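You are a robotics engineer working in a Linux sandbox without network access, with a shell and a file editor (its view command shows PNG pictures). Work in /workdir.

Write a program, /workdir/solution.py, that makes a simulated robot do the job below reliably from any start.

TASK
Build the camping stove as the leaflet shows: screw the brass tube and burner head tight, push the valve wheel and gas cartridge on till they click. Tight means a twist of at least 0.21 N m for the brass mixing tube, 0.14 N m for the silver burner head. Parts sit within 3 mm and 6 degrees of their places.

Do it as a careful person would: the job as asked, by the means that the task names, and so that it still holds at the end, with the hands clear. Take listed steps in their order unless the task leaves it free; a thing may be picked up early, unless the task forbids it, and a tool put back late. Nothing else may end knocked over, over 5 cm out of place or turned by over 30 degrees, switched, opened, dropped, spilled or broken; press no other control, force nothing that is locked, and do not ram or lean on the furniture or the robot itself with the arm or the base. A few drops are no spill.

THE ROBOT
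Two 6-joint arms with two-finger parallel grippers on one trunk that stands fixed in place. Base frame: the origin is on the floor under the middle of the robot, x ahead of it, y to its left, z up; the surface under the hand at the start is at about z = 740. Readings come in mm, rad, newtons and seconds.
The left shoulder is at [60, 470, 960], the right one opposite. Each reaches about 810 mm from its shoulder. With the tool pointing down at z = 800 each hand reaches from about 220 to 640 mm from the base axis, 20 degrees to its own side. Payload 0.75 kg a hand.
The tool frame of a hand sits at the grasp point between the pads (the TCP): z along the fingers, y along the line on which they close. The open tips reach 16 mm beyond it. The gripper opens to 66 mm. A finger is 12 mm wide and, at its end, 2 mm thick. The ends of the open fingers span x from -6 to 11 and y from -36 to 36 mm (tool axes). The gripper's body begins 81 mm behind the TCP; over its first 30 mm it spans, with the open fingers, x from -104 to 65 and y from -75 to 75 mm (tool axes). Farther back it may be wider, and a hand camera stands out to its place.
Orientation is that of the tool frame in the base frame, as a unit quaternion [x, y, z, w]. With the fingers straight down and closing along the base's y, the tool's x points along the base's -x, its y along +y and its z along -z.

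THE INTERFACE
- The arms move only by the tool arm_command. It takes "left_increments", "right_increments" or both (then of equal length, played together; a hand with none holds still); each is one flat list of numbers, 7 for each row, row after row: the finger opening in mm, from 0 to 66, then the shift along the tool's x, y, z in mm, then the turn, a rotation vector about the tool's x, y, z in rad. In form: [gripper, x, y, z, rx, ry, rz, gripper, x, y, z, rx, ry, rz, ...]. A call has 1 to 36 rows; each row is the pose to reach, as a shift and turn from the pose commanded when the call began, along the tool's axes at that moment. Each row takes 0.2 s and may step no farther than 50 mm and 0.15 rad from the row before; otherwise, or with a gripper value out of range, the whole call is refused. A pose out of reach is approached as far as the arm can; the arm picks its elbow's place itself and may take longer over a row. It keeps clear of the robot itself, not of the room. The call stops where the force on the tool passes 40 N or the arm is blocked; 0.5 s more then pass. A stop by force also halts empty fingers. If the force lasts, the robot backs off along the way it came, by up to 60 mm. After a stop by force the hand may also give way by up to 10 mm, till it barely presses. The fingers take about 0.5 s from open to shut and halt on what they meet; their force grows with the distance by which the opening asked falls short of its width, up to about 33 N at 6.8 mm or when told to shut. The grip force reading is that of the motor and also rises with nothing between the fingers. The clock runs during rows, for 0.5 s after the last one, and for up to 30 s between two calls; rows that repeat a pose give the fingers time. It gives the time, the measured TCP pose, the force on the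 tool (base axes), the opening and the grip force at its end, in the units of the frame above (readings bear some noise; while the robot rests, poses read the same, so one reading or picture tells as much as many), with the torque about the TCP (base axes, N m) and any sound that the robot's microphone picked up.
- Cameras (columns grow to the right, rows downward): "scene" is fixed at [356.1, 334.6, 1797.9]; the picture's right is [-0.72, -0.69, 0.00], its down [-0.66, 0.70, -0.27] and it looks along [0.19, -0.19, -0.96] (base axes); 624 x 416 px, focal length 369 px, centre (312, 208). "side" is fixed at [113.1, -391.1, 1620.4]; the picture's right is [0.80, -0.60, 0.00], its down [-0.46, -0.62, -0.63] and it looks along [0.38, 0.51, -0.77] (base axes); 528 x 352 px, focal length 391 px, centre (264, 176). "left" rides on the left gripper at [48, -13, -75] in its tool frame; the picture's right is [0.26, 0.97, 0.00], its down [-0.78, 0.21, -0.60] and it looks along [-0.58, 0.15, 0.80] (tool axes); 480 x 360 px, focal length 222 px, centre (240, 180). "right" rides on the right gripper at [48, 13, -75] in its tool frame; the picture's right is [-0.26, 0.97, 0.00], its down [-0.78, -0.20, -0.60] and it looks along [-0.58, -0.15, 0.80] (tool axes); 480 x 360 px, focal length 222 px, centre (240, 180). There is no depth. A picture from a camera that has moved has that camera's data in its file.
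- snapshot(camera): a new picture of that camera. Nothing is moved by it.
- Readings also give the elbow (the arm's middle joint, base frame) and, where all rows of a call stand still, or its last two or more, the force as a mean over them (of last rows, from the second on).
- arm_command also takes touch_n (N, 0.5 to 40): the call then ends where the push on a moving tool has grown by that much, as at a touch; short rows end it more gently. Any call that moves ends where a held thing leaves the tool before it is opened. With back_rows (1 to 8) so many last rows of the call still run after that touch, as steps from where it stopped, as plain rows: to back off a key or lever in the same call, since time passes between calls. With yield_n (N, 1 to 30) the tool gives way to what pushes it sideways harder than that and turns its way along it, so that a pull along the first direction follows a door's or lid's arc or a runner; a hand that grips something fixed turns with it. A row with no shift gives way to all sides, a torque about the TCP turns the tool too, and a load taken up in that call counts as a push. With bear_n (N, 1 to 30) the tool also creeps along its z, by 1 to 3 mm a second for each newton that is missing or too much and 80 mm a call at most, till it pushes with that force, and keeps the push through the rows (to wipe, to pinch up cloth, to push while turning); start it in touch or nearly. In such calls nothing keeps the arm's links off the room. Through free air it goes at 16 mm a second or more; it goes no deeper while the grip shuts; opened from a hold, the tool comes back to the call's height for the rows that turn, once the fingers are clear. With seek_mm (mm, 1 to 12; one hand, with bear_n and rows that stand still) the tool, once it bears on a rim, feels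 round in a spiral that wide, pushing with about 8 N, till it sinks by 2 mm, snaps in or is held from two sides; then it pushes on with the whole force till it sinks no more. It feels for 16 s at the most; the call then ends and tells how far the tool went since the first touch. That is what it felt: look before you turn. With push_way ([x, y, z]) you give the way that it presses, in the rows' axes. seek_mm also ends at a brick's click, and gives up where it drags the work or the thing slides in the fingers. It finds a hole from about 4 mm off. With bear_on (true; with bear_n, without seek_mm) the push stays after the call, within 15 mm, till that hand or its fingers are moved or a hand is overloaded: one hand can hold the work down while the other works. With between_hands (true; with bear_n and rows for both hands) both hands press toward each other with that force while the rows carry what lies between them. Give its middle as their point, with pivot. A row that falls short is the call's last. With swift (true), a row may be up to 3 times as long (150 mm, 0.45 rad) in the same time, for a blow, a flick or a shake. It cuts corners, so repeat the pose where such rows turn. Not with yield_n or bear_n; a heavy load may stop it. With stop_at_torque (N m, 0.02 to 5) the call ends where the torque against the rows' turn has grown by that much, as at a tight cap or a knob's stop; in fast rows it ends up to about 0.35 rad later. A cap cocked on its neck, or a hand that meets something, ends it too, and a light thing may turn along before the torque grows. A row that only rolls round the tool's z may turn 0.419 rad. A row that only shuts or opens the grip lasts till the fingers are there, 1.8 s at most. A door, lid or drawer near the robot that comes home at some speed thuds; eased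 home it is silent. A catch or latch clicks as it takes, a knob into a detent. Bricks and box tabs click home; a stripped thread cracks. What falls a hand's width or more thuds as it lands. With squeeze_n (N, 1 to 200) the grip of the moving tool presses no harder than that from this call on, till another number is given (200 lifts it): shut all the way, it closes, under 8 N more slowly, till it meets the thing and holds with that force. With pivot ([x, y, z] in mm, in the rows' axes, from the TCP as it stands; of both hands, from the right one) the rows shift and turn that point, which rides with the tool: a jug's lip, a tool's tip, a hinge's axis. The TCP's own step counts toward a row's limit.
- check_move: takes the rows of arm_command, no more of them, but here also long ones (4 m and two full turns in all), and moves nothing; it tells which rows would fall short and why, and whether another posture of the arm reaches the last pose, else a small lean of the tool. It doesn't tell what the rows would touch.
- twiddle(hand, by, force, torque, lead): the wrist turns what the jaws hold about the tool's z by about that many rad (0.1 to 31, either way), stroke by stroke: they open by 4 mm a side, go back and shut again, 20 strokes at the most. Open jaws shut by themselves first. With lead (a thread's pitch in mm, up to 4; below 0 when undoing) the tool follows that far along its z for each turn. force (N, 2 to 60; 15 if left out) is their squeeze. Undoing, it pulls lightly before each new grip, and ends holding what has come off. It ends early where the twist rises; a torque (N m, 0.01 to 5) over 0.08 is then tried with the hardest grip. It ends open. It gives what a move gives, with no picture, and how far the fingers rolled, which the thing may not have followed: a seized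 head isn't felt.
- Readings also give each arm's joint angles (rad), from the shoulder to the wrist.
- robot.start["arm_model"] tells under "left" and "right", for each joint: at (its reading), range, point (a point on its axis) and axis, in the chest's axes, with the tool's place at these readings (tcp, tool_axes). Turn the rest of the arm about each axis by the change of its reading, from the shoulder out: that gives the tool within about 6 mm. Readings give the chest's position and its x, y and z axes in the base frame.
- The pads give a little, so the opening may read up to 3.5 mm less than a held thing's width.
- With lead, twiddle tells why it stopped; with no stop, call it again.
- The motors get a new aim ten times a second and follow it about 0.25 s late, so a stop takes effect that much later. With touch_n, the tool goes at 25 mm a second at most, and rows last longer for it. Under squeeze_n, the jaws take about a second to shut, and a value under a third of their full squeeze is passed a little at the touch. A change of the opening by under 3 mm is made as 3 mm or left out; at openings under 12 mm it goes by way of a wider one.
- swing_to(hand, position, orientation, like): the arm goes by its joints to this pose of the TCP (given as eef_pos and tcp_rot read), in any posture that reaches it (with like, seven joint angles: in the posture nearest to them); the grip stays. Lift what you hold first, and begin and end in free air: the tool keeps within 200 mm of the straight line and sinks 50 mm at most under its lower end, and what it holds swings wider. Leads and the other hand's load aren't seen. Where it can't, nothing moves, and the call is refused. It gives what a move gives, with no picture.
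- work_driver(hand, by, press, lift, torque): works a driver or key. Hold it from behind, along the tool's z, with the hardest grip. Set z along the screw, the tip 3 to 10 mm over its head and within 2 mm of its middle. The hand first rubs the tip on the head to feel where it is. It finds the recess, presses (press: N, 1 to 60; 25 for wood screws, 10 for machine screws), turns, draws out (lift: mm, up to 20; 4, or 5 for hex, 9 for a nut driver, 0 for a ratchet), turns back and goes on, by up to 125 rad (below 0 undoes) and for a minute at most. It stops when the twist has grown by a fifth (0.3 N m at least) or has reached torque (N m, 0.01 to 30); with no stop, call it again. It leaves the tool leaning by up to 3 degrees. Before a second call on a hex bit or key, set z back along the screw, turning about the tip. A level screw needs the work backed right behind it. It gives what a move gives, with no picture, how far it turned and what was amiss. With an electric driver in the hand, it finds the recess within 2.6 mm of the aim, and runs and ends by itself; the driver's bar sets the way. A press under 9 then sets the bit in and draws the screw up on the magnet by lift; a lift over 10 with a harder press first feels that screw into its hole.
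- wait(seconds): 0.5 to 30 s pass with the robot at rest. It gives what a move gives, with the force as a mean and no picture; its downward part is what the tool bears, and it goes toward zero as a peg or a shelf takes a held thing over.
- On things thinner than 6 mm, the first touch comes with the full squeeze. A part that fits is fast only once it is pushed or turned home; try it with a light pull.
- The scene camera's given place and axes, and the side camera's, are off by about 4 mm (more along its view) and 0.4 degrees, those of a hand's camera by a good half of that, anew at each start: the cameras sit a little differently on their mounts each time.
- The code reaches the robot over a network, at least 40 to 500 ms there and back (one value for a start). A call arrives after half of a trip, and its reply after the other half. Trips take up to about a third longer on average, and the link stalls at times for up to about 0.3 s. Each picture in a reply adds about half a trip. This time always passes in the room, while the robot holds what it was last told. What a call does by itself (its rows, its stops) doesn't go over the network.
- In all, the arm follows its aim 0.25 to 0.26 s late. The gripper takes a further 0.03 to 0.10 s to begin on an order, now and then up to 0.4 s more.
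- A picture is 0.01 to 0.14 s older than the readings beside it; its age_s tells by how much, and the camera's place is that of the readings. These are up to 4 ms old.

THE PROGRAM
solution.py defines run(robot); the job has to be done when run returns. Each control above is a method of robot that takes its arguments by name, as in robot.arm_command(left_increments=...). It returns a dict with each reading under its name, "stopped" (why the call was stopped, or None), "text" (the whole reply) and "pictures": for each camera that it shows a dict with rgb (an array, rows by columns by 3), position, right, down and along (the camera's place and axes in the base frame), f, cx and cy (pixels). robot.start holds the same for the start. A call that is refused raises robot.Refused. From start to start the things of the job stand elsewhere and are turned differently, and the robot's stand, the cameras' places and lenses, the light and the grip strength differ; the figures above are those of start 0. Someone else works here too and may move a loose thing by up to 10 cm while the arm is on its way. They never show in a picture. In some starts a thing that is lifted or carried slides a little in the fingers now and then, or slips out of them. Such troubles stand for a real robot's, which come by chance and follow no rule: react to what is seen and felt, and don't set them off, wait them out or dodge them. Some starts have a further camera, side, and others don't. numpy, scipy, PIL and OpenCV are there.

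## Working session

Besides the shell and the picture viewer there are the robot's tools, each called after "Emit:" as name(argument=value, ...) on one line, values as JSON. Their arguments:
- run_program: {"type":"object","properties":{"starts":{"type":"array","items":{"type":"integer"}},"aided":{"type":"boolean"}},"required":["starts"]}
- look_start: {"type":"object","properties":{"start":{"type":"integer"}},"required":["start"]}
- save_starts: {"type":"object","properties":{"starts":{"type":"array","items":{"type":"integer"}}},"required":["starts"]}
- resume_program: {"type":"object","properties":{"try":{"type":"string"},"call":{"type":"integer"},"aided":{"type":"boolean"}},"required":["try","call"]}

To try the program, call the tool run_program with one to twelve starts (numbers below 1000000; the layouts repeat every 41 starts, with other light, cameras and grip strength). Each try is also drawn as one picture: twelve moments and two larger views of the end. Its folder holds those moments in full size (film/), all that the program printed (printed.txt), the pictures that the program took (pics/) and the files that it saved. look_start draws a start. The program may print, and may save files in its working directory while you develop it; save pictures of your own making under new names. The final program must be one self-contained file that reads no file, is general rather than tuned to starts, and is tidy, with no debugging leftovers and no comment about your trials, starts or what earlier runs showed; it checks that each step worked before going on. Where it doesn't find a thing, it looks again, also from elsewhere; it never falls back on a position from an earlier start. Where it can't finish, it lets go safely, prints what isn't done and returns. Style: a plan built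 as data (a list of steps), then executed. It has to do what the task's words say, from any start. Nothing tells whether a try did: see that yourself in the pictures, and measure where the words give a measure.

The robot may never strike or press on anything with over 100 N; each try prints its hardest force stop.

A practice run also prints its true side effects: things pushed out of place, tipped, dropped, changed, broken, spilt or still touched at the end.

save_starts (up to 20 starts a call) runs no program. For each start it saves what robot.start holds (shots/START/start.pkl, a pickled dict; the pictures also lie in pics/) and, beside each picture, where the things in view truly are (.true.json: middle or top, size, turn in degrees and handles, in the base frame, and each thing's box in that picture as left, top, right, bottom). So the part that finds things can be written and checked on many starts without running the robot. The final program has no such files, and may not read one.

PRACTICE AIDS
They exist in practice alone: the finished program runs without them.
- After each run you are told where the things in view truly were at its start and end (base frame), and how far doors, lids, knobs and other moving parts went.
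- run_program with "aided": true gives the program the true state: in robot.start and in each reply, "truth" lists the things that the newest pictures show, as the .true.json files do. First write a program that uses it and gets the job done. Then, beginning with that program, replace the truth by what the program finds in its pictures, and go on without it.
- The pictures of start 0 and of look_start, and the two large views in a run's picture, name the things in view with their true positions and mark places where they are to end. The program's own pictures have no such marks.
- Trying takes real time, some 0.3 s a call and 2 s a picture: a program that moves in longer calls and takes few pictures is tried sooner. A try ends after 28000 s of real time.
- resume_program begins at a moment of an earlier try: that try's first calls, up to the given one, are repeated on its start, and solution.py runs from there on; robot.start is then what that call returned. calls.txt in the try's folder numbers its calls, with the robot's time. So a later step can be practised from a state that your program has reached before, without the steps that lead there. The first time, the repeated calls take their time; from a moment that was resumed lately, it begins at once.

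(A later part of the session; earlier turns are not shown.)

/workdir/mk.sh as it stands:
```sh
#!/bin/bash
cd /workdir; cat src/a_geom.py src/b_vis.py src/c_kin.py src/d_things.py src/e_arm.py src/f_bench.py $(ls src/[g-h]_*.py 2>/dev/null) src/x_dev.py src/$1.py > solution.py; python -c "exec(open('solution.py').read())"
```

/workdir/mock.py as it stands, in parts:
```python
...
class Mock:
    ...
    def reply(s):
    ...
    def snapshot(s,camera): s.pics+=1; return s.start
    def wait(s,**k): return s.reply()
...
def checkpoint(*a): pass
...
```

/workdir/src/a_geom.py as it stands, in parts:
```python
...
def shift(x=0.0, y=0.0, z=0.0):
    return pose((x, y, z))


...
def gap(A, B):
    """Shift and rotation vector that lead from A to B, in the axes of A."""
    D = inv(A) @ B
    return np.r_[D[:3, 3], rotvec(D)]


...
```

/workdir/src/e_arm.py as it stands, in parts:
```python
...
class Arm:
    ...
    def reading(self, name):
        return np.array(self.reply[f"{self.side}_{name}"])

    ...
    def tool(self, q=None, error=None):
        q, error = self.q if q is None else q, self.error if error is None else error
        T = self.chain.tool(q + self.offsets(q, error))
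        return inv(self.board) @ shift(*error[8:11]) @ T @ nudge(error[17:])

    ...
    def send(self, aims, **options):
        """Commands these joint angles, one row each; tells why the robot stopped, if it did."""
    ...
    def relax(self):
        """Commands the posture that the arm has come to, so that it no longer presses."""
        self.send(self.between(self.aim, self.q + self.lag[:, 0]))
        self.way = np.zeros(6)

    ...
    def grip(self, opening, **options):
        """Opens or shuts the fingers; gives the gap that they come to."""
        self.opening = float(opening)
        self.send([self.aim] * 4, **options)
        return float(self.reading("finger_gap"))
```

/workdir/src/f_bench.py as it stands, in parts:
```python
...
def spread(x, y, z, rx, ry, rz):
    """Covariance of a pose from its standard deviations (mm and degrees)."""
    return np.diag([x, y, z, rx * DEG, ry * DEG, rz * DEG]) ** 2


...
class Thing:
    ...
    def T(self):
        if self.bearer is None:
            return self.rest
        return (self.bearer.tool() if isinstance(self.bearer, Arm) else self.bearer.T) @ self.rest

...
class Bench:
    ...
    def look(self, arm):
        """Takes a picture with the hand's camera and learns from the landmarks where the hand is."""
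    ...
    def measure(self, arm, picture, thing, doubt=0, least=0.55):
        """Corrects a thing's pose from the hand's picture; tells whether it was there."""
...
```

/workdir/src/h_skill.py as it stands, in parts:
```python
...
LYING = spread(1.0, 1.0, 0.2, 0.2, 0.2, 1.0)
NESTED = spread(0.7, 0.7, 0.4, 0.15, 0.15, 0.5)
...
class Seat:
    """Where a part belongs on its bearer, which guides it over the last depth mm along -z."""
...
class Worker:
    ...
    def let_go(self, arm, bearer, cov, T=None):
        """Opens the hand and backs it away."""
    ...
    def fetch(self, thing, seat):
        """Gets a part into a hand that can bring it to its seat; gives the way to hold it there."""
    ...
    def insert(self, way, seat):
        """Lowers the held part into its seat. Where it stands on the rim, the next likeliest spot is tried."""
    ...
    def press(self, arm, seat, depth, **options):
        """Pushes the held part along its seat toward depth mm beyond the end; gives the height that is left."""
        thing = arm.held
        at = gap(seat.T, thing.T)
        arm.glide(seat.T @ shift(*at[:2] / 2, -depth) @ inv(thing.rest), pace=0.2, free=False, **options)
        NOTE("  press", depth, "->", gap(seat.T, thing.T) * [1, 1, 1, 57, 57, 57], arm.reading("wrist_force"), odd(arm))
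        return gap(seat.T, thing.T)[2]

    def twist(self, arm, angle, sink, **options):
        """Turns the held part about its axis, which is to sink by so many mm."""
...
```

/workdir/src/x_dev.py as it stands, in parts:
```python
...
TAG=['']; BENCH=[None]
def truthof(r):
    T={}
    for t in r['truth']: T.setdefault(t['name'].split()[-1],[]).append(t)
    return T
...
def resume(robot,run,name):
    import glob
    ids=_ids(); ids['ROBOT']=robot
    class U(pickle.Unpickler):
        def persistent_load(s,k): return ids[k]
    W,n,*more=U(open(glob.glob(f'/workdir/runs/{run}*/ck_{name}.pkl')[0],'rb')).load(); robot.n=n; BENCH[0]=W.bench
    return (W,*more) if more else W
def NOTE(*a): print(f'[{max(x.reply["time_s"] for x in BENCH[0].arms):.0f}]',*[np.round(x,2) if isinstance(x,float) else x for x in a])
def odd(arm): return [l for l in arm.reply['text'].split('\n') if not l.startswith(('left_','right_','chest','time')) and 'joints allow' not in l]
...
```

Emit:
resume_program(try="013_start15", call=128, aided=true)

```text
start 15: the program ran to its end; ended at 520 s after 128 calls; force stops 0; side effects: stove tube is still touched; picture: runs/014_start15/film.png
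truly, at the start (base frame, mm): black slotted dish middle [431.0, -276.0, 763.0], turned -152.0 degrees; steel pot arm middle [324.0, 439.0, 789.0], turned 0.0 degrees; steel pot arm middle [324.0, 389.0, 789.0], turned 0.0 degrees; steel pot arm middle [324.0, 339.0, 789.0], turned 0.0 degrees; gold wind petal middle [458.0, 474.0, 784.0], turned 0.0 degrees; gold wind petal middle [458.0, 434.0, 784.0], turned 0.0 degrees; gold wind petal middle [458.0, 394.0, 784.0], turned 0.0 degrees; gold wind petal middle [458.0, 354.0, 784.0], turned 0.0 degrees; gold wind petal middle [458.0, 314.0, 784.0], turned 0.0 degrees; gold wind petal middle [458.0, 274.0, 784.0], turned 0.0 degrees; brass mixing tube middle [352.0, -150.0, 772.0], turned -23.0 degrees; silver burner head middle [319.0, 68.0, 762.0], turned 174.0 degrees; black valve wheel middle [431.0, -70.0, 763.0], turned 19.0 degrees; blue gas cartridge middle [523.0, -83.0, 787.0], turned -180.0 degrees; stove board middle [408.0, 90.0, 753.0], turned -90.0 degrees; orange stove body middle [408.0, 116.0, 786.0], turned -90.0 degrees
truly, at the end (base frame, mm): black slotted dish middle [409.0, 148.0, 801.0], turned -90.0 degrees; steel pot arm middle [324.0, 437.0, 789.0], turned 0.0 degrees; steel pot arm middle [324.0, 387.0, 789.0], turned 0.0 degrees; steel pot arm middle [324.0, 337.0, 789.0], turned 0.0 degrees; gold wind petal middle [459.0, 472.0, 784.0], turned 0.0 degrees; gold wind petal middle [459.0, 432.0, 784.0], turned 0.0 degrees; gold wind petal middle [459.0, 392.0, 784.0], turned 0.0 degrees; gold wind petal middle [459.0, 352.0, 784.0], turned 0.0 degrees; gold wind petal middle [459.0, 312.0, 784.0], turned 0.0 degrees; gold wind petal middle [459.0, 272.0, 784.0], turned 0.0 degrees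; brass mixing tube middle [409.0, 149.0, 824.0], turned -177.0 degrees; silver burner head middle [319.0, 68.0, 762.0], turned 174.0 degrees; black valve wheel middle [431.0, -70.0, 763.0], turned 19.0 degrees; blue gas cartridge middle [523.0, -84.0, 787.0], turned -180.0 degrees; orange stove body middle [409.0, 116.0, 787.0], turned -90.0 degrees; stove board middle [408.0, 90.0, 753.0], turned -90.0 degrees
2 Fz 4.4 grip 33.0 -151.0 [807.0, 842.0] []
[415] regrip [0.25 0.53 0.47] roll 0.16 lag [ 5.13 -6.02  1.74] Mz -0.01 Fz 3.2 grip 32.8 -150.0 [808.0, 843.0] []
[418] 5.0 [ 0.3   1.01 -0.14] roll -0.32 lag [  3.28 -11.7   -8.22] Mz -0.08 Fz 4.7 grip 33.3 -178.0 [807.0, 842.0] []
[422] 5.1 [ 0.52  0.42 -0.08] roll -0.81 lag [  0.72  -8.58 -10.44] Mz -0.09 Fz 2.5 grip 33.0 155.0 [807.0, 842.0] []
[426] 5.2 [ 0.71  0.05 -0.18] roll -1.31 lag [  8.4   -8.2  -11.86] Mz -0.01 Fz -1.0 grip 31.9 128.0 [807.0, 842.0] []
[430] 5.3 [ 0.49 -0.38 -0.25] roll -1.82 lag [  7.46 -11.78 -15.22] Mz -0.14 Fz 2.4 grip 33.2 100.0 [807.0, 842.0] []
[441] regrip [0.76 0.59 0.2 ] roll 0.2 lag [ 4.92 -4.31 -1.17] Mz -0.0 Fz 4.1 grip 33.5 104.0 [807.0, 843.0] []
[445] 6.0 [ 0.84  0.82 -0.48] roll -0.27 lag [  1.42  -5.51 -15.65] Mz -0.08 Fz 3.6 grip 32.9 76.0 [807.0, 842.0] []
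[448] 6.1 [ 0.78  0.36 -0.63] roll -0.76 lag [  8.73 -11.85 -12.61] Mz -0.09 Fz 3.1 grip 33.5 48.0 [807.0, 842.0] []
[452] 6.2 [ 0.76 -0.05 -0.69] roll -1.26 lag [  9.28 -14.7  -13.78] Mz -0.12 Fz 4.2 grip 32.8 20.0 [807.0, 842.0] []
[456] 6.3 [ 0.34 -0.48 -0.65] roll -1.78 lag [ 9.41 -5.76 -9.81] Mz -0.02 Fz -1.0 grip 33.2 -8.0 [807.0, 842.0] []
[467] regrip [ 0.37  1.42 -0.23] roll 0.26 lag [ 7.96 -4.57 -3.18] Mz 0.02 Fz 1.4 grip 32.8 6.0 [807.0, 842.0] []
[471] 7.0 [ 0.63  1.   -0.3 ] roll -0.23 lag [ 4.77 -8.55 -8.67] Mz -0.01 Fz 0.6 grip 32.7 -22.0 [807.0, 842.0] []
[474] 7.1 [ 0.77  0.4  -0.67] roll -0.72 lag [  8.53  -7.68 -10.13] Mz -0.01 Fz 0.8 grip 33.7 -49.0 [806.0, 842.0] []
[478] 7.2 [ 0.7  -0.44 -0.79] roll -1.23 lag [  7.37 -12.44 -19.01] Mz -0.1 Fz 2.9 grip 32.9 -76.0 [806.0, 841.0] []
[482] 7.3 [ 0.23 -0.88 -0.84] roll -1.74 lag [ 10.09  -5.94 -15.12] Mz -0.03 Fz 5.2 grip 33.2 -104.0 [806.0, 841.0] []
[493] regrip [ 0.63  0.94 -0.27] roll 0.31 lag [ 7.98 -3.62 -3.82] Mz 0.07 Fz 5.0 grip 32.8 -83.0 [807.0, 842.0] []
[497] 8.0 [ 0.66  1.13 -0.74] roll -0.17 lag [  2.02  -5.31 -10.27] Mz -0.07 Fz 2.6 grip 32.9 -110.0 [806.0, 842.0] []
[501] 8.1 [ 0.77  0.83 -1.05] roll -0.67 lag [  7.11 -11.52 -14.99] Mz -0.03 Fz 3.0 grip 32.9 -138.0 [806.0, 841.0] []
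[505] 8.2 [ 0.61  0.19 -1.18] roll -1.18 lag [  9.5  -14.11 -11.24] Mz -0.04 Fz 2.1 grip 32.6 -166.0 [806.0, 841.0] []
[508] 8.3 [ 0.4  -0.21 -1.17] roll -1.71 lag [ 8.98 -1.67 -8.2 ] Mz -0.01 Fz -0.8 grip 32.8 166.0 [806.0, 841.0] []
[520] regrip [ 0.34  0.87 -0.87] roll 0.35 lag [ 9.49 -5.84  0.65] Mz 0.08 Fz 4.8 grip 33.2 -177.0 [806.0, 841.0] []
```

```bash
cd /workdir && head -32 runs/014_start15/printed.txt | cut -c1-200; cat runs/014_start15/calls.txt | tail -3
```

```text
q [ 0.74  0.62  1.44 -0.02  1.14 -0.05]
[283] relaxed [-0.41  0.44  3.52] roll -0.05 lag [ 7.07 -3.61 -1.65] Mz -0.0 Fz 3.1 grip 32.8 15.0 [809.0, 844.0] []
[287] 0.0 [-0.21  0.52  3.55] roll -0.53 lag [  6.67 -12.55 -13.01] Mz -0.02 Fz 0.1 grip 33.3 -13.0 [809.0, 844.0] []
[291] 0.1 [-0.1   0.47  3.22] roll -1.01 lag [  7.85 -13.41 -13.56] Mz -0.04 Fz 1.2 grip 33.4 -41.0 [809.0, 844.0] []
[295] 0.2 [-0.01  0.35  3.32] roll -1.5 lag [ 10.41 -14.67 -13.28] Mz -0.01 Fz 1.3 grip 32.9 -70.0 [809.0, 844.0] []
[299] 0.3 [-0.15  0.08  3.09] roll -2.0 lag [ 7.88 -8.9  -8.9 ] Mz -0.1 Fz 3.3 grip 33.3 -98.0 [809.0, 844.0] []
[310] regrip [-0.09  0.65  2.62] roll -0.02 lag [ 7.47 -3.22 -0.46] Mz 0.05 Fz 3.7 grip 33.0 -98.0 [809.0, 844.0] []
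[314] 1.0 [-0.05  0.37  2.46] roll -0.49 lag [  5.48 -12.53 -12.51] Mz -0.08 Fz 2.1 grip 32.8 -125.0 [809.0, 844.0] []
[318] 1.1 [0.24 0.4  2.26] roll -0.97 lag [ 10.02 -14.05 -17.88] Mz -0.12 Fz 4.6 grip 33.1 -152.0 [809.0, 844.0] []
[321] 1.2 [0.07 0.18 1.95] roll -1.46 lag [  9.47  -7.76 -12.4 ] Mz -0.08 Fz 3.7 grip 33.1 -179.0 [809.0, 844.0] []
[325] 1.3 [ 0.03 -0.09  1.71] roll -1.97 lag [  5.89 -11.94  -3.99] Mz -0.02 Fz 3.4 grip 33.2 154.0 [808.0, 843.0] []
[336] regrip [-0.03  0.64  1.09] roll 0.02 lag [ 7.07 -9.38  0.77] Mz 0.09 Fz 1.2 grip 32.6 155.0 [808.0, 843.0] []
[340] 2.0 [0.07 0.57 1.03] roll -0.45 lag [  3.96  -6.98 -11.45] Mz -0.13 Fz 2.3 grip 32.9 127.0 [808.0, 843.0] []
[343] 2.1 [0.55 0.41 0.9 ] roll -0.94 lag [ 6.9  -9.25 -7.74] Mz -0.03 Fz 1.8 grip 33.2 98.0 [808.0, 843.0] []
[347] 2.2 [0.28 0.09 0.77] roll -1.43 lag [  6.58 -11.14 -14.36] Mz -0.08 Fz 1.3 grip 32.6 70.0 [808.0, 843.0] []
[351] 2.3 [ 0.09 -0.27  0.54] roll -1.93 lag [ 10.8  -14.15 -20.68] Mz -0.16 Fz 1.8 grip 33.0 42.0 [808.0, 843.0] []
[362] regrip [0.79 0.76 1.29] roll 0.07 lag [ 4.3  -2.44  0.28] Mz 0.01 Fz 4.0 grip 33.1 66.0 [808.0, 844.0] []
[366] 3.0 [0.6  0.56 0.46] roll -0.4 lag [  3.64 -15.74 -14.66] Mz -0.1 Fz 3.6 grip 32.5 38.0 [808.0, 843.0] []
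[370] 3.1 [0.56 0.22 0.3 ] roll -0.89 lag [  4.72 -17.67 -11.18] Mz -0.08 Fz 2.3 grip 32.7 10.0 [808.0, 843.0] []
[373] 3.2 [ 0.17 -0.23  0.23] roll -1.37 lag [  9.57 -13.93 -18.68] Mz -0.08 Fz 3.9 grip 32.8 -18.0 [808.0, 843.0] []
[377] 3.3 [-0.22 -0.38  0.03] roll -1.88 lag [  9.88 -14.81 -11.21] Mz -0.02 Fz 2.5 grip 33.5 -46.0 [808.0, 843.0] []
[388] regrip [0.06 0.67 0.87] roll 0.11 lag [ 9.25 -2.85 -3.07] Mz -0.01 Fz 1.8 grip 32.7 -39.0 [808.0, 843.0] []
[392] 4.0 [-0.07  0.72  0.26] roll -0.36 lag [ 1.35 -6.89 -9.57] Mz -0.07 Fz 3.2 grip 33.6 -67.0 [808.0, 843.0] []
[396] 4.1 [0.28 0.73 0.1 ] roll -0.85 lag [  3.82  -9.69 -12.68] Mz -0.12 Fz 4.9 grip 33.2 -95.0 [808.0, 843.0] []
[400] 4.2 [ 0.39  0.27 -0.18] roll -1.34 lag [  6.48 -10.62 -10.6 ] Mz -0.06 Fz 1.3 grip 33.4 -123.0 [807.0, 842.0] []
[403] 4.3 [ 0.1  -0.16 -0.08] roll -1.85 lag [ 10.02 -13.03 -14.93] Mz -0.12 Fz 4.4 grip 33.0 -151.0 [807.0, 842.0] []
[415] regrip [0.25 0.53 0.47] roll 0.16 lag [ 5.13 -6.02  1.74] Mz -0.01 Fz 3.2 grip 32.8 -150.0 [808.0, 843.0] []
[418] 5.0 [ 0.3   1.01 -0.14] roll -0.32 lag [  3.28 -11.7   -8.22] Mz -0.08 Fz 4.7 grip 33.3 -178.0 [807.0, 842.0] []
[422] 5.1 [ 0.52  0.42 -0.08] roll -0.81 lag [  0.72  -8.58 -10.44] Mz -0.09 Fz 2.5 grip 33.0 155.0 [807.0, 842.0] []
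[426] 5.2 [ 0.71  0.05 -0.18] roll -1.31 lag [  8.4   -8.2  -11.86] Mz -0.01 Fz -1.0 grip 31.9 128.0 [807.0, 842.0] []
[430] 5.3 [ 0.49 -0.38 -0.25] roll -1.82 lag [  7.46 -11.78 -15.22] Mz -0.14 Fz 2.4 grip 33.2 100.0 [807.0, 842.0] []
[441] regrip [0.76 0.59 0.2 ] roll 0.2 lag [ 4.92 -4.31 -1.17] Mz -0.0 Fz 4.1 grip 33.5 104.0 [807.0, 843.0] []
254 517.8 s arm_command
255 519.6 s arm_command
256 519.9 s snapshot
```

```bash
cd /workdir && cat > src/e9.py <<'E'
def main(robot):
    W,S,way=resume(robot,'013','tube'); B=W.bench; T=B.things; arm=way.arm; t=T['tube']; VERB[0]=0
    def st(tag):
        tr=truthof(robot.snapshot(camera='scene')).get('tube',[{}])[0]
        NOTE(tag,gap(S.T,t.T)[:3],'roll',round(arm.q[5],3),'lag',(arm.aim-arm.q)[3:]*1e3,'Mz',arm.reading('moment')@arm.chain.tool(arm.q)[:3,2],'Fz',arm.reading('wrist_force')[2],'grip',float(arm.reading('gripper_force')),tr.get('yaw'),tr.get('foot_top_z'),odd(arm))
    def alls():
        for x in robot.snapshot(camera='scene')['truth']: print('    ',x['name'],x['centre'],x['yaw'],x['tilt'])
        print(arm.reply['chest position'],arm.reply['chest axes'])
    arm.relax(); st('relaxed'); alls()
    for k in range(9):
        stop=W.twist(arm,-2.4,3,pace=.7,stop_at_torque=.12); st(f'{k} {stop}')
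        if stop: break
        arm.relax(); arm.grip(36); st('open')
        W.twist(arm,2.4,0); st('back'); arm.grip(0); st('regrip')
    alls()
    checkpoint(W,'snug',S,way)
    arm.relax(); st('relaxed')
    q=arm.q.copy(); a=arm.aim.copy()
    for k in range(1,16):
        arm.send([a-np.r_[0,0,0,0,0,.025*k]]*3); st(f'wind {k}')
E
./mk.sh e9
```

```text
(no output)
```

Emit:
resume_program(try="013_start15", call=128, aided=true)

```text
start 15: the program ran to its end; ended at 519 s after 126 calls; force stops 0; side effects: stove tube is still touched; picture: runs/015_start15/film.png
truly, at the start (base frame, mm): black slotted dish middle [431.0, -276.0, 763.0], turned -152.0 degrees; steel pot arm middle [324.0, 439.0, 789.0], turned 0.0 degrees; steel pot arm middle [324.0, 389.0, 789.0], turned 0.0 degrees; steel pot arm middle [324.0, 339.0, 789.0], turned 0.0 degrees; gold wind petal middle [458.0, 474.0, 784.0], turned 0.0 degrees; gold wind petal middle [458.0, 434.0, 784.0], turned 0.0 degrees; gold wind petal middle [458.0, 394.0, 784.0], turned 0.0 degrees; gold wind petal middle [458.0, 354.0, 784.0], turned 0.0 degrees; gold wind petal middle [458.0, 314.0, 784.0], turned 0.0 degrees; gold wind petal middle [458.0, 274.0, 784.0], turned 0.0 degrees; brass mixing tube middle [352.0, -150.0, 772.0], turned -23.0 degrees; silver burner head middle [319.0, 68.0, 762.0], turned 174.0 degrees; black valve wheel middle [431.0, -70.0, 763.0], turned 19.0 degrees; blue gas cartridge middle [523.0, -83.0, 787.0], turned -180.0 degrees; stove board middle [408.0, 90.0, 753.0], turned -90.0 degrees; orange stove body middle [408.0, 116.0, 786.0], turned -90.0 degrees
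truly, at the end (base frame, mm): black slotted dish middle [409.0, 149.0, 801.0], turned -91.0 degrees; steel pot arm middle [324.0, 437.0, 789.0], turned 0.0 degrees; steel pot arm middle [324.0, 387.0, 789.0], turned 0.0 degrees; gold wind petal middle [459.0, 472.0, 784.0], turned 0.0 degrees; gold wind petal middle [458.0, 432.0, 784.0], turned 0.0 degrees; gold wind petal middle [458.0, 392.0, 784.0], turned 0.0 degrees; gold wind petal middle [458.0, 352.0, 784.0], turned 0.0 degrees; gold wind petal middle [458.0, 312.0, 784.0], turned 0.0 degrees; gold wind petal middle [458.0, 272.0, 784.0], turned 0.0 degrees; brass mixing tube middle [409.0, 150.0, 823.0], turned 13.0 degrees; silver burner head middle [319.0, 68.0, 762.0], turned 174.0 degrees; black valve wheel middle [431.0, -70.0, 763.0], turned 19.0 degrees; blue gas cartridge middle [523.0, -84.0, 787.0], turned -180.0 degrees; orange stove body middle [408.0, 116.0, 787.0], turned -91.0 degrees; stove board middle [408.0, 90.0, 753.0], turned -90.0 degrees; stove leaflet middle [732.0, 208.0, 873.0], turned -81.0 degrees
784.0] 0.0 6
     gold wind petal [458.0, 312.0, 784.0] 0.0 6
     gold wind petal [458.0, 272.0, 784.0] 0.0 6
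     brass mixing tube [409.0, 149.0, 823.0] 14.0 0
     silver burner head [319.0, 68.0, 762.0] 174.0 0
     black valve wheel [431.0, -70.0, 763.0] 19.0 0
     blue gas cartridge [523.0, -84.0, 787.0] -180.0 90
     orange stove body [409.0, 116.0, 786.0] -90.0 0
     stove board [408.0, 90.0, 753.0] -90.0 0
     stove leaflet [732.0, 208.0, 873.0] -81.0 0
[0.0, -0.1, 960.0] [[1.0, 0.0, 0.0], [0.0, 1.0, 0.0], [0.0, 0.0, 1.0]]
CHECKPOINT snug call 222
[492] relaxed [-0.05  0.56 -1.74] roll 0.02 lag [ 7.36 -4.12 -7.65] Mz 0.15 Fz -2.8 grip 33.2 14.0 [805.0, 840.0] []
[494] wind 1 [-0.05  0.66 -1.83] roll 0.02 lag [  4.18  -4.   -32.65] Mz -0.08 Fz 0.6 grip 33.0 14.0 [805.0, 840.0] []
[495] wind 2 [ 0.07  0.56 -1.93] roll 0.01 lag [ -0.01  -2.16 -46.65] Mz -0.21 Fz 0.5 grip 32.9 14.0 [805.0, 840.0] []
[497] wind 3 [ 0.07  0.62 -1.81] roll -0.01 lag [ -0.01  -2.05 -50.65] Mz -0.29 Fz -1.1 grip 33.0 14.0 [805.0, 840.0] []
[499] wind 4 [-0.07  0.55 -1.82] roll -0.03 lag [ -0.11  -2.33 -51.65] Mz -0.32 Fz -1.6 grip 33.1 13.0 [805.0, 840.0] []
[501] wind 5 [-0.28  0.55 -1.83] roll -0.06 lag [ -0.15  -2.73 -50.65] Mz -0.31 Fz -3.9 grip 33.4 13.0 [805.0, 840.0] []
[503] wind 6 [-0.24  0.57 -1.92] roll -0.09 lag [ -0.2   -1.73 -43.65] Mz -0.15 Fz -0.4 grip 32.7 13.0 [805.0, 840.0] []
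[504] wind 7 [-0.37  0.5  -1.83] roll -0.12 lag [ -0.29  -2.11 -44.65] Mz -0.26 Fz -2.4 grip 32.8 13.0 [805.0, 840.0] []
[506] wind 8 [-0.91  0.4  -1.77] roll -0.14 lag [  0.28  -3.27 -46.65] Mz -0.25 Fz -1.8 grip 33.5 13.0 [805.0, 840.0] []
[508] wind 9 [-0.85  0.42 -1.66] roll -0.17 lag [  0.23  -5.24 -40.65] Mz -0.23 Fz -2.9 grip 33.3 13.0 [805.0, 840.0] []
[510] wind 10 [-0.81  0.36 -1.77] roll -0.2 lag [  0.13  -3.16 -37.65] Mz -0.17 Fz -0.8 grip 33.4 13.0 [805.0, 840.0] []
[512] wind 11 [-0.99  0.41 -1.67] roll -0.22 lag [  0.14  -4.74 -44.65] Mz -0.19 Fz -1.5 grip 33.1 13.0 [805.0, 840.0] []
[514] wind 12 [-1.04  0.43 -1.67] roll -0.25 lag [  0.09  -4.87 -38.65] Mz -0.12 Fz -0.4 grip 33.5 13.0 [805.0, 840.0] []
[515] wind 13 [-1.22  0.5  -1.66] roll -0.28 lag [  0.1   -6.36 -33.65] Mz -0.16 Fz -3.4 grip 33.1 13.0 [806.0, 841.0] []
[517] wind 14 [-1.21  0.5  -1.59] roll -0.3 lag [  0.05  -5.37 -37.65] Mz -0.11 Fz -0.2 grip 33.5 13.0 [806.0, 841.0] []
[519] wind 15 [-1.25  0.28 -1.67] roll -0.32 lag [ -0.14  -6.52 -40.65] Mz -0.17 Fz -3.8 grip 33.1 13.0 [806.0, 841.0] []
```

```bash
cd /workdir && cat runs/015_start15/printed.txt | cut -c1-260 | head -80
```

```text
[283] relaxed [-0.41  0.44  3.52] roll -0.05 lag [ 7.07 -3.61 -1.65] Mz -0.0 Fz 3.1 grip 32.8 15.0 [809.0, 844.0] []
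     black slotted dish [408.0, 149.0, 801.0] -90.0 0
     steel pot arm [324.0, 438.0, 789.0] 0.0 3
     steel pot arm [324.0, 388.0, 789.0] 0.0 3
     gold wind petal [458.0, 474.0, 784.0] 0.0 3
     gold wind petal [458.0, 434.0, 784.0] 0.0 3
     gold wind petal [458.0, 394.0, 784.0] 0.0 3
     gold wind petal [458.0, 354.0, 784.0] 0.0 3
     gold wind petal [458.0, 314.0, 784.0] 0.0 3
     gold wind petal [458.0, 274.0, 784.0] 0.0 3
     brass mixing tube [409.0, 149.0, 827.0] 15.0 0
     silver burner head [319.0, 68.0, 762.0] 174.0 0
     black valve wheel [431.0, -70.0, 763.0] 19.0 0
     blue gas cartridge [523.0, -84.0, 787.0] -180.0 90
     orange stove body [409.0, 116.0, 786.0] -90.0 0
     stove board [408.0, 90.0, 753.0] -90.0 0
     stove leaflet [732.0, 208.0, 873.0] -81.0 0
[-0.1, -0.1, 960.0] [[1.0, 0.0, 0.0002], [0.0, 1.0, 0.0], [-0.0002, 0.0, 1.0]]
[297] 0 None [-0.2   0.29  2.65] roll -2.44 lag [ 7.98 -3.91 -7.75] Mz -0.01 Fz 0.9 grip 33.4 -121.0 [809.0, 844.0] []
[300] open [-0.21  0.29  2.74] roll -2.44 lag [ 7.36 -3.46 -0.65] Mz 0.02 Fz 0.6 grip 0.2 -121.0 [809.0, 844.0] []
[307] back [0.15 1.23 2.75] roll -0.04 lag [ 8.76 -4.22  1.35] Mz 0.09 Fz 1.9 grip 0.0 -121.0 [809.0, 844.0] []
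[309] regrip [0.06 0.36 2.55] roll -0.04 lag [ 7.31 -7.38 -1.65] Mz 0.05 Fz 0.9 grip 33.3 -121.0 [809.0, 844.0] []
[323] 1 None [-0.29  0.07  1.81] roll -2.42 lag [  9.43  -3.49 -10.52] Mz 0.02 Fz 1.6 grip 32.5 103.0 [808.0, 843.0] []
[327] open [-0.19  0.    1.82] roll -2.42 lag [ 7.32 -1.57  0.35] Mz 0.02 Fz 0.7 grip 0.1 103.0 [808.0, 843.0] []
[334] back [-0.58  0.25  1.81] roll -0.04 lag [ 3.81 -4.76  5.81] Mz 0.05 Fz 2.6 grip 0.0 103.0 [808.0, 843.0] []
[336] regrip [-0.64  0.53  1.69] roll -0.03 lag [ 4.89 -6.29 -1.19] Mz 0.01 Fz 0.5 grip 33.6 103.0 [808.0, 843.0] []
[349] 2 None [0.03 0.45 0.65] roll -2.4 lag [11.27 -9.59 -7.62] Mz -0.0 Fz 1.0 grip 32.9 -35.0 [808.0, 843.0] []
[352] open [0.1  0.35 0.66] roll -2.4 lag [ 5.53 -3.63 -1.65] Mz 0.02 Fz -0.4 grip 0.1 -35.0 [808.0, 843.0] []
[359] back [0.08 0.65 0.7 ] roll -0.03 lag [ 6.03 -5.38  7.13] Mz 0.03 Fz 1.2 grip 0.0 -35.0 [808.0, 843.0] []
[362] regrip [0.3  0.55 0.71] roll -0.02 lag [ 6.29 -5.39  0.13] Mz 0.0 Fz 3.1 grip 33.3 -34.0 [808.0, 843.0] []
[374] 3 None [-0.52 -0.28 -0.15] roll -2.38 lag [ 10.09 -11.93 -15.68] Mz -0.04 Fz 4.0 grip 32.5 -167.0 [807.0, 842.0] []
[377] open [-0.26 -0.48  0.19] roll -2.38 lag [ 7.21 -1.6  -1.65] Mz 0.03 Fz -0.3 grip 0.0 -168.0 [807.0, 842.0] []
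[384] back [-0.65  0.16 -0.01] roll -0.01 lag [ 8.29 -1.94  2.46] Mz -0.01 Fz 0.9 grip 0.1 -168.0 [807.0, 842.0] []
[387] regrip [-0.78  0.55 -0.01] roll -0.01 lag [ 8.58 -8.17 -0.54] Mz -0.01 Fz 3.1 grip 32.9 -168.0 [807.0, 842.0] []
[399] 4 None [ 0.36  0.48 -0.72] roll -2.36 lag [ 12.81  -9.24 -16.66] Mz 0.04 Fz 0.1 grip 32.6 54.0 [807.0, 842.0] []
[403] open [ 0.63  0.24 -0.4 ] roll -2.36 lag [ 5.43 -2.17 -0.65] Mz 0.05 Fz 0.8 grip 0.0 54.0 [807.0, 842.0] []
[410] back [ 0.99  0.25 -0.65] roll 0.0 lag [ 6.36 -6.29  0.99] Mz 0.03 Fz 1.6 grip 0.1 54.0 [807.0, 842.0] []
[412] regrip [ 1.03  0.59 -0.44] roll 0.0 lag [ 6.6  -7.92  2.99] Mz 0.07 Fz 4.8 grip 33.2 54.0 [807.0, 842.0] []
[425] 5 None [-0.78 -0.45 -1.21] roll -2.35 lag [  9.42 -13.25 -10.61] Mz -0.02 Fz 5.5 grip 32.6 -81.0 [806.0, 841.0] []
[428] open [-0.68 -0.52 -0.83] roll -2.35 lag [ 7.31 -4.   -1.65] Mz -0.01 Fz 0.1 grip 0.1 -81.0 [806.0, 841.0] []
[435] back [-0.88 -0.38 -1.05] roll 0.01 lag [10.3  -4.33  0.79] Mz 0.06 Fz 1.3 grip 0.1 -81.0 [806.0, 841.0] []
[437] regrip [-1.03  0.57 -0.88] roll 0.01 lag [ 8.26 -6.71 -2.21] Mz 0.01 Fz 2.9 grip 33.0 -80.0 [806.0, 841.0] []
[449] 6 None [ 0.71  1.25 -1.34] roll -2.32 lag [ 16.73  -9.7  -19.33] Mz -0.03 Fz 0.6 grip 33.2 142.0 [806.0, 841.0] []
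[453] open [ 1.    1.08 -1.03] roll -2.32 lag [ 5.53 -2.1   0.35] Mz -0.0 Fz 0.8 grip 0.1 141.0 [806.0, 841.0] []
[460] back [ 1.04  0.97 -1.12] roll 0.02 lag [  9.28 -10.33   0.67] Mz 0.03 Fz 2.0 grip 0.1 141.0 [806.0, 841.0] []
[462] regrip [ 2.68  0.39 -1.46] roll 0.02 lag [ 7.12 -4.04 -0.33] Mz -0.03 Fz 4.6 grip 32.7 142.0 [806.0, 841.0] []
[476] 7 None [-0.75 -0.79 -2.02] roll -2.29 lag [  6.35 -20.93 -34.62] Mz -0.26 Fz 6.1 grip 32.9 16.0 [805.0, 840.0] []
[479] open [-0.65 -0.58 -1.54] roll -2.29 lag [ 7.5  -4.08  0.35] Mz 0.03 Fz -0.3 grip 0.1 16.0 [805.0, 840.0] []
[486] back [-0.36  0.69 -1.73] roll 0.05 lag [ 7.63 -4.13  1.31] Mz 0.02 Fz 1.1 grip 0.0 16.0 [805.0, 840.0] []
[488] regrip [-0.09  0.56 -1.72] roll 0.06 lag [ 9.92 -3.62 -3.69] Mz -0.03 Fz 1.7 grip 33.3 16.0 [806.0, 841.0] []
[490] 8 stopped in row 3 (left hand): the torque grew by the amount asked; the commanded pose is now the measured one [ 0.08  0.58 -1.83] roll 0.02 lag [0. 0. 0.] Mz 0.22 Fz 2.1 grip 32.1 14.0 [805.0, 840.0] ['stopped in row 3 (left hand): the torque grew by t
     black slotted dish [409.0, 148.0, 801.0] -90.0 0
     steel pot arm [324.0, 437.0, 789.0] 0.0 5
     steel pot arm [324.0, 387.0, 789.0] 0.0 5
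     gold wind petal [458.0, 472.0, 784.0] 0.0 6
     gold wind petal [458.0, 432.0, 784.0] 0.0 6
     gold wind petal [458.0, 392.0, 784.0] 0.0 6
     gold wind petal [458.0, 352.0, 784.0] 0.0 6
     gold wind petal [458.0, 312.0, 784.0] 0.0 6
     gold wind petal [458.0, 272.0, 784.0] 0.0 6
     brass mixing tube [409.0, 149.0, 823.0] 14.0 0
     silver burner head [319.0, 68.0, 762.0] 174.0 0
     black valve wheel [431.0, -70.0, 763.0] 19.0 0
     blue gas cartridge [523.0, -84.0, 787.0] -180.0 90
     orange stove body [409.0, 116.0, 786.0] -90.0 0
     stove board [408.0, 90.0, 753.0] -90.0 0
     stove leaflet [732.0, 208.0, 873.0] -81.0 0
[0.0, -0.1, 960.0] [[1.0, 0.0, 0.0], [0.0, 1.0, 0.0], [0.0, 0.0, 1.0]]
CHECKPOINT snug call 222
[492] relaxed [-0.05  0.56 -1.74] roll 0.02 lag [ 7.36 -4.12 -7.65] Mz 0.15 Fz -2.8 grip 33.2 14.0 [805.0, 840.0] []
[494] wind 1 [-0.05  0.66 -1.83] roll 0.02 lag [  4.18  -4.   -32.65] Mz -0.08 Fz 0.6 grip 33.0 14.0 [805.0, 840.0] []
[495] wind 2 [ 0.07  0.56 -1.93] roll 0.01 lag [ -0.01  -2.16 -46.65] Mz -0.21 Fz 0.5 grip 32.9 14.0 [805.0, 840.0] []
[497] wind 3 [ 0.07  0.62 -1.81] roll -0.01 lag [ -0.01  -2.05 -50.65] Mz -0.29 Fz -1.1 grip 33.0 14.0 [805.0, 840.0] []
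[499] wind 4 [-0.07  0.55 -1.82] roll -0.03 lag [ -0.11  -2.33 -51.65] Mz -0.32 Fz -1.6 grip 33.1 13.0 [805.0, 840.0] []
[501] wind 5 [-0.28  0.55 -1.83] roll -0.06 lag [ -0.15  -2.73 -50.65] Mz -0.31 Fz -3.9 grip 33.4 13.0 [805.0, 840.0] []
[503] wind 6 [-0.24  0.57 -1.92] roll -0.09 lag [ -0.2   -1.73 -43.65] Mz -0.15 Fz -0.4 grip 32.7 13.0 [805.0, 840.0] []
[504] wind 7 [-0.37  0.5  -1.83] roll -0.12 lag [ -0.29  -2.11 -44.65] Mz -0.26 Fz -2.4 grip 32.8 13.0 [805.0, 840.0] []
[506] wind 8 [-0.91  0.4  -1.77] roll -0.14 lag [  0.28  -3.27 -46.65] Mz -0.25 Fz -1.8 grip 33.5 13.0 [805.0, 840.0] []
[508] wind 9 [-0.85  0.42 -1.66] roll -0.17 lag [  0.23  -5.24 -40.65] Mz -0.23 Fz -2.9 grip 33.3 13.0 [805.0, 840.0] []
[510] wind 10 [-0.81  0.36 -1.77] roll -0.2 lag [  0.13  -3.16 -37.65] Mz -0.17 Fz -0.8 grip 33.4 13.0 [805.0, 840.0] []
```

```bash
cd /workdir
cat > src/e10.py <<'E'
def main(robot):
    for k in range(60):
        r=robot.wait(seconds=30)
        if k%4==3:
            T=truthof(robot.snapshot(camera='scene')); print(round(r['time_s']),[(t['centre'][1],t['tilt']) for t in T['petal'][:3]+T['arm'][:2]],T['cartridge'][0]['centre'])
    print(r['text'])
E
./mk.sh e10
```

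```text
(no output)
```

Emit:
run_program(starts=[15], aided=true)

```text
start 15: the program ran to its end; ended at 1853 s after 75 calls; force stops 0; side effects: none; picture: runs/016_start15/film.png
truly, at the start (base frame, mm): black slotted dish middle [431.0, -276.0, 763.0], turned -152.0 degrees; steel pot arm middle [324.0, 439.0, 789.0], turned 0.0 degrees; steel pot arm middle [324.0, 389.0, 789.0], turned 0.0 degrees; steel pot arm middle [324.0, 339.0, 789.0], turned 0.0 degrees; gold wind petal middle [458.0, 474.0, 784.0], turned 0.0 degrees; gold wind petal middle [458.0, 434.0, 784.0], turned 0.0 degrees; gold wind petal middle [458.0, 394.0, 784.0], turned 0.0 degrees; gold wind petal middle [458.0, 354.0, 784.0], turned 0.0 degrees; gold wind petal middle [458.0, 314.0, 784.0], turned 0.0 degrees; gold wind petal middle [458.0, 274.0, 784.0], turned 0.0 degrees; brass mixing tube middle [352.0, -150.0, 772.0], turned -23.0 degrees; silver burner head middle [319.0, 68.0, 762.0], turned 174.0 degrees; black valve wheel middle [431.0, -70.0, 763.0], turned 19.0 degrees; blue gas cartridge middle [523.0, -83.0, 787.0], turned -180.0 degrees; stove board middle [408.0, 90.0, 753.0], turned -90.0 degrees; orange stove body middle [408.0, 116.0, 786.0], turned -90.0 degrees
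truly, at the end (base frame, mm): black slotted dish middle [431.0, -276.0, 763.0], turned -152.0 degrees; steel pot arm middle [324.0, 439.0, 789.0], turned 0.0 degrees; steel pot arm middle [324.0, 389.0, 789.0], turned 0.0 degrees; steel pot arm middle [324.0, 339.0, 789.0], turned 0.0 degrees; gold wind petal middle [458.0, 474.0, 784.0], turned 0.0 degrees; gold wind petal middle [458.0, 434.0, 784.0], turned 0.0 degrees; gold wind petal middle [458.0, 394.0, 784.0], turned 0.0 degrees; gold wind petal middle [458.0, 354.0, 784.0], turned 0.0 degrees; gold wind petal middle [458.0, 314.0, 784.0], turned 0.0 degrees; gold wind petal middle [458.0, 274.0, 784.0], turned 0.0 degrees; brass mixing tube middle [352.0, -150.0, 772.0], turned -23.0 degrees; silver burner head middle [319.0, 68.0, 762.0], turned 174.0 degrees; black valve wheel middle [431.0, -70.0, 763.0], turned 19.0 degrees; blue gas cartridge middle [523.0, -83.0, 787.0], turned -180.0 degrees; stove board middle [408.0, 90.0, 753.0], turned -90.0 degrees; orange stove body middle [408.0, 116.0, 786.0], turned -90.0 degrees
123 [(474.0, 2), (434.0, 2), (394.0, 2), (439.0, 2), (389.0, 2)] [523.0, -83.0, 787.0]
246 [(474.0, 2), (434.0, 2), (394.0, 2), (439.0, 2), (389.0, 2)] [523.0, -83.0, 787.0]
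370 [(474.0, 2), (434.0, 2), (394.0, 2), (439.0, 2), (389.0, 2)] [523.0, -83.0, 787.0]
494 [(474.0, 2), (434.0, 2), (394.0, 2), (439.0, 2), (389.0, 2)] [523.0, -83.0, 787.0]
617 [(474.0, 2), (434.0, 2), (394.0, 2), (439.0, 2), (389.0, 2)] [523.0, -83.0, 787.0]
741 [(474.0, 2), (434.0, 2), (394.0, 2), (439.0, 2), (389.0, 2)] [523.0, -83.0, 787.0]
864 [(474.0, 2), (434.0, 2), (394.0, 2), (439.0, 2), (389.0, 2)] [523.0, -83.0, 787.0]
988 [(474.0, 2), (434.0, 2), (394.0, 2), (439.0, 2), (389.0, 2)] [523.0, -83.0, 787.0]
1111 [(474.0, 2), (434.0, 2), (394.0, 2), (439.0, 2), (389.0, 2)] [523.0, -83.0, 787.0]
1235 [(474.0, 2), (434.0, 2), (394.0, 2), (439.0, 2), (389.0, 2)] [523.0, -83.0, 787.0]
1358 [(474.0, 2), (434.0, 2), (394.0, 2), (439.0, 2), (389.0, 2)] [523.0, -83.0, 787.0]
1482 [(474.0, 2), (434.0, 2), (394.0, 2), (439.0, 2), (389.0, 2)] [523.0, -83.0, 787.0]
1605 [(474.0, 2), (434.0, 2), (394.0, 2), (439.0, 2), (389.0, 2)] [523.0, -83.0, 787.0]
1729 [(474.0, 2), (434.0, 2), (394.0, 2), (439.0, 2), (389.0, 2)] [523.0, -83.0, 787.0]
1852 [(474.0, 2), (434.0, 2), (394.0, 2), (439.0, 2), (389.0, 2)] [523.0, -83.0, 787.0]
time_s: 1852.4
left_eef_pos: [369.8, 339.6, 1064.6]
left_tcp_rot: [0.001, 1.0, 0.001, -0.007]
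left_wrist_force: [-0.2, -0.4, 0.1]
left_mean force: [-0.01, 0.03, 0.01]
left_moment: [0.01, 0.0, -0.03]
left_finger_gap: 66.0
left_gripper_force: 0.1
left_joint angles: [0.396, -0.068, 0.0, 1.635, 0.003, 1.59, 0.393]
left_elbow: [96.1, 454.9, 1262.9]
right_eef_pos: [347.6, -54.2, 1006.1]
right_tcp_rot: [-0.003, 1.0, -0.006, -0.007]
right_wrist_force: [0.4, -0.4, -0.1]
right_mean force: [0.03, 0.0, -0.02]
right_moment: [-0.02, 0.01, 0.0]
right_finger_gap: 66.0
right_gripper_force: 0.1
right_joint angles: [0.963, 0.562, 0.0, 0.93, 0.005, 1.669, 0.956]
right_elbow: [180.1, -297.0, 1182.1]
chest position: [0.0, -0.1, 960.0]
chest axes: [[1.0, 0.0, 0.0], [0.0, 1.0, 0.0], [0.0, 0.0, 1.0]]
```

```bash
cd /workdir && cat > src/e9.py <<'E'
def main(robot):
    W,S,way=resume(robot,'015','snug'); B=W.bench; T=B.things; arm=way.arm; t=T['tube']; VERB[0]=1; body=T['body']
    for x in T.values(): x.landmark=x.name=='board'
    def st(tag):
        tr=truthof(robot.snapshot(camera='scene')); 
        NOTE(tag,gap(S.T,t.T)[:3],'roll',round(arm.q[5],3),'lag',(arm.aim-arm.q)[3:]*1e3,'Mz',arm.reading('moment')@arm.chain.tool(arm.q)[:3,2],'Fz',arm.reading('wrist_force')[2],'grip',float(arm.reading('gripper_force')),[(x.get('yaw'),x.get('foot_top_z')) for x in (tr.get(n,[{}])[0] for n in ('head','tube','body'))],odd(arm))
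    W.let_go(arm,body,LYING,S.T); p=B.look(arm); B.measure(arm,p,body,NESTED); B.measure(arm,p,t,spread(.3,.3,2,.2,.2,.01)); print(t.rest[:3,3])
    t=T['head']; TAG[0]='head'; S=Seat(body,shift(z=76.4),9); way=W.fetch(t,S); arm=way.arm
    W.insert(way,S); W.press(arm,S,2); st('in')
    checkpoint(W,'head',S,way); VERB[0]=0
    arm.relax()
    arm.grip(0,squeeze_n=10); st('squeeze')
    for k in range(12):
        W.twist(arm,-2.4,3,pace=1); st(f'{k}')
        if (arm.aim-arm.q)[5]<-.022: break
        arm.relax(); arm.grip(60)
        W.twist(arm,2.4,0); arm.grip(0); st('regrip')
    checkpoint(W,'headsnug',S,way)
    for sq in (10,14,18,22,26,30,200):
        arm.relax(); arm.grip(60); W.twist(arm,.3,0); arm.grip(0,squeeze_n=sq); st(f'squeeze {sq}')
        for j in range(3): W.twist(arm,-.15,0,pace=.3,rest=3); st('wind')
E
./mk.sh e9
```

```text
(no output)
```

Emit:
resume_program(try="015_start15", call=222, aided=true)

```text
start 15: the program crashed; ended at 674 s after 113 calls; force stops 0; side effects: stove head is still touched; picture: runs/017_start15/film.png
truly, at the start (base frame, mm): black slotted dish middle [431.0, -276.0, 763.0], turned -152.0 degrees; steel pot arm middle [324.0, 439.0, 789.0], turned 0.0 degrees; steel pot arm middle [324.0, 389.0, 789.0], turned 0.0 degrees; steel pot arm middle [324.0, 339.0, 789.0], turned 0.0 degrees; gold wind petal middle [458.0, 474.0, 784.0], turned 0.0 degrees; gold wind petal middle [458.0, 434.0, 784.0], turned 0.0 degrees; gold wind petal middle [458.0, 394.0, 784.0], turned 0.0 degrees; gold wind petal middle [458.0, 354.0, 784.0], turned 0.0 degrees; gold wind petal middle [458.0, 314.0, 784.0], turned 0.0 degrees; gold wind petal middle [458.0, 274.0, 784.0], turned 0.0 degrees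; brass mixing tube middle [352.0, -150.0, 772.0], turned -23.0 degrees; silver burner head middle [319.0, 68.0, 762.0], turned 174.0 degrees; black valve wheel middle [431.0, -70.0, 763.0], turned 19.0 degrees; blue gas cartridge middle [523.0, -83.0, 787.0], turned -180.0 degrees; stove board middle [408.0, 90.0, 753.0], turned -90.0 degrees; orange stove body middle [408.0, 116.0, 786.0], turned -90.0 degrees
truly, at the end (base frame, mm): black slotted dish middle [408.0, 149.0, 801.0], turned -90.0 degrees; steel pot arm middle [324.0, 437.0, 789.0], turned 0.0 degrees; steel pot arm middle [324.0, 387.0, 789.0], turned 0.0 degrees; gold wind petal middle [459.0, 472.0, 784.0], turned 0.0 degrees; gold wind petal middle [459.0, 432.0, 784.0], turned 0.0 degrees; gold wind petal middle [459.0, 392.0, 784.0], turned 0.0 degrees; gold wind petal middle [459.0, 352.0, 784.0], turned 0.0 degrees; gold wind petal middle [459.0, 312.0, 784.0], turned 0.0 degrees; gold wind petal middle [459.0, 272.0, 784.0], turned 0.0 degrees; brass mixing tube middle [408.0, 150.0, 823.0], turned 14.0 degrees; silver burner head middle [408.0, 150.0, 842.0], turned -43.0 degrees; black valve wheel middle [431.0, -70.0, 763.0], turned 19.0 degrees; blue gas cartridge middle [523.0, -84.0, 787.0], turned -179.0 degrees; orange stove body middle [408.0, 117.0, 786.0], turned -90.0 degrees; stove board middle [409.0, 90.0, 753.0], turned -90.0 degrees; stove leaflet middle [732.0, 208.0, 873.0], turned -81.0 degrees
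[(24.0, [836.0, 849.0]), (14.0, [805.0, 840.0]), (-90.0, [755.0, 818.0])] []
[634] wind [-1.77 -0.53  4.51] roll -2.56 lag [ -0.57   1.48 -24.22] Mz -0.11 Fz -7.7 grip 15.6 [(16.0, [836.0, 850.0]), (14.0, [806.0, 841.0]), (-90.0, [755.0, 818.0])] []
[637] wind [-1.86 -0.15  4.49] roll -2.71 lag [  0.1   -3.77 -26.66] Mz -0.02 Fz -6.5 grip 15.3 [(7.0, [836.0, 849.0]), (14.0, [806.0, 841.0]), (-90.0, [755.0, 818.0])] []
[641] wind [-1.89  0.    4.41] roll -2.85 lag [ -0.94  -0.21 -29.69] Mz -0.08 Fz -7.4 grip 15.5 [(-1.0, [836.0, 849.0]), (14.0, [806.0, 841.0]), (-90.0, [755.0, 818.0])] []
[649] squeeze 22 [-2.   -0.7   4.75] roll -2.55 lag [  1.85  -5.02 -18.14] Mz -0.0 Fz 2.9 grip 19.4 [(-1.0, [836.0, 849.0]), (14.0, [805.0, 840.0]), (-90.0, [755.0, 818.0])] []
[652] wind [-2.05 -0.29  4.82] roll -2.7 lag [ -1.45  -4.34 -24.91] Mz -0.02 Fz -5.2 grip 19.5 [(-10.0, [836.0, 849.0]), (14.0, [805.0, 840.0]), (-90.0, [755.0, 818.0])] []
[656] wind [-2.26  0.    4.64] roll -2.85 lag [ -0.92  -2.61 -23.9 ] Mz 0.0 Fz -5.7 grip 19.2 [(-18.0, [836.0, 849.0]), (14.0, [806.0, 841.0]), (-90.0, [755.0, 818.0])] []
[659] wind [-2.3   0.27  4.44] roll -3.0 lag [ -1.75   1.42 -28.96] Mz -0.09 Fz -3.5 grip 19.0 [(-27.0, [836.0, 849.0]), (14.0, [805.0, 840.0]), (-90.0, [755.0, 818.0])] []
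[667] squeeze 26 [-2.56 -0.54  5.03] roll -2.7 lag [  2.13   0.13 -19.44] Mz 0.04 Fz 3.1 grip 26.0 [(-26.0, [836.0, 849.0]), (14.0, [805.0, 840.0]), (-90.0, [755.0, 818.0])] []
[670] wind [-2.51 -0.19  5.12] roll -2.84 lag [  0.07  -4.69 -26.82] Mz -0.05 Fz 7.4 grip 25.3 [(-35.0, [836.0, 849.0]), (14.0, [805.0, 840.0]), (-90.0, [755.0, 818.0])] []
[674] wind [-2.5   0.27  5.03] roll -2.99 lag [ -2.74  -2.47 -28.76] Mz -0.06 Fz 5.6 grip 25.7 [(-43.0, [836.0, 849.0]), (14.0, [805.0, 840.0]), (-90.0, [755.0, 818.0])] []
Traceback (most recent call last):
  File "solution.py", line 1319, in run
    try: main(Counted(robot))
         ~~~~^^^^^^^^^^^^^^^^
  File "solution.py", line 1364, in main
    for j in range(3): W.twist(arm,-.15,0,pace=.3,rest=3); st('wind')
                       ~~~~~~~^^^^^^^^^^^^^^^^^^^^^^^^^^^
  File "solution.py", line 1270, in twist
    raise Trouble(f"the {arm.side} hand can't turn the {thing.name}")
<run_path>.Trouble: the left hand can't turn the head
```

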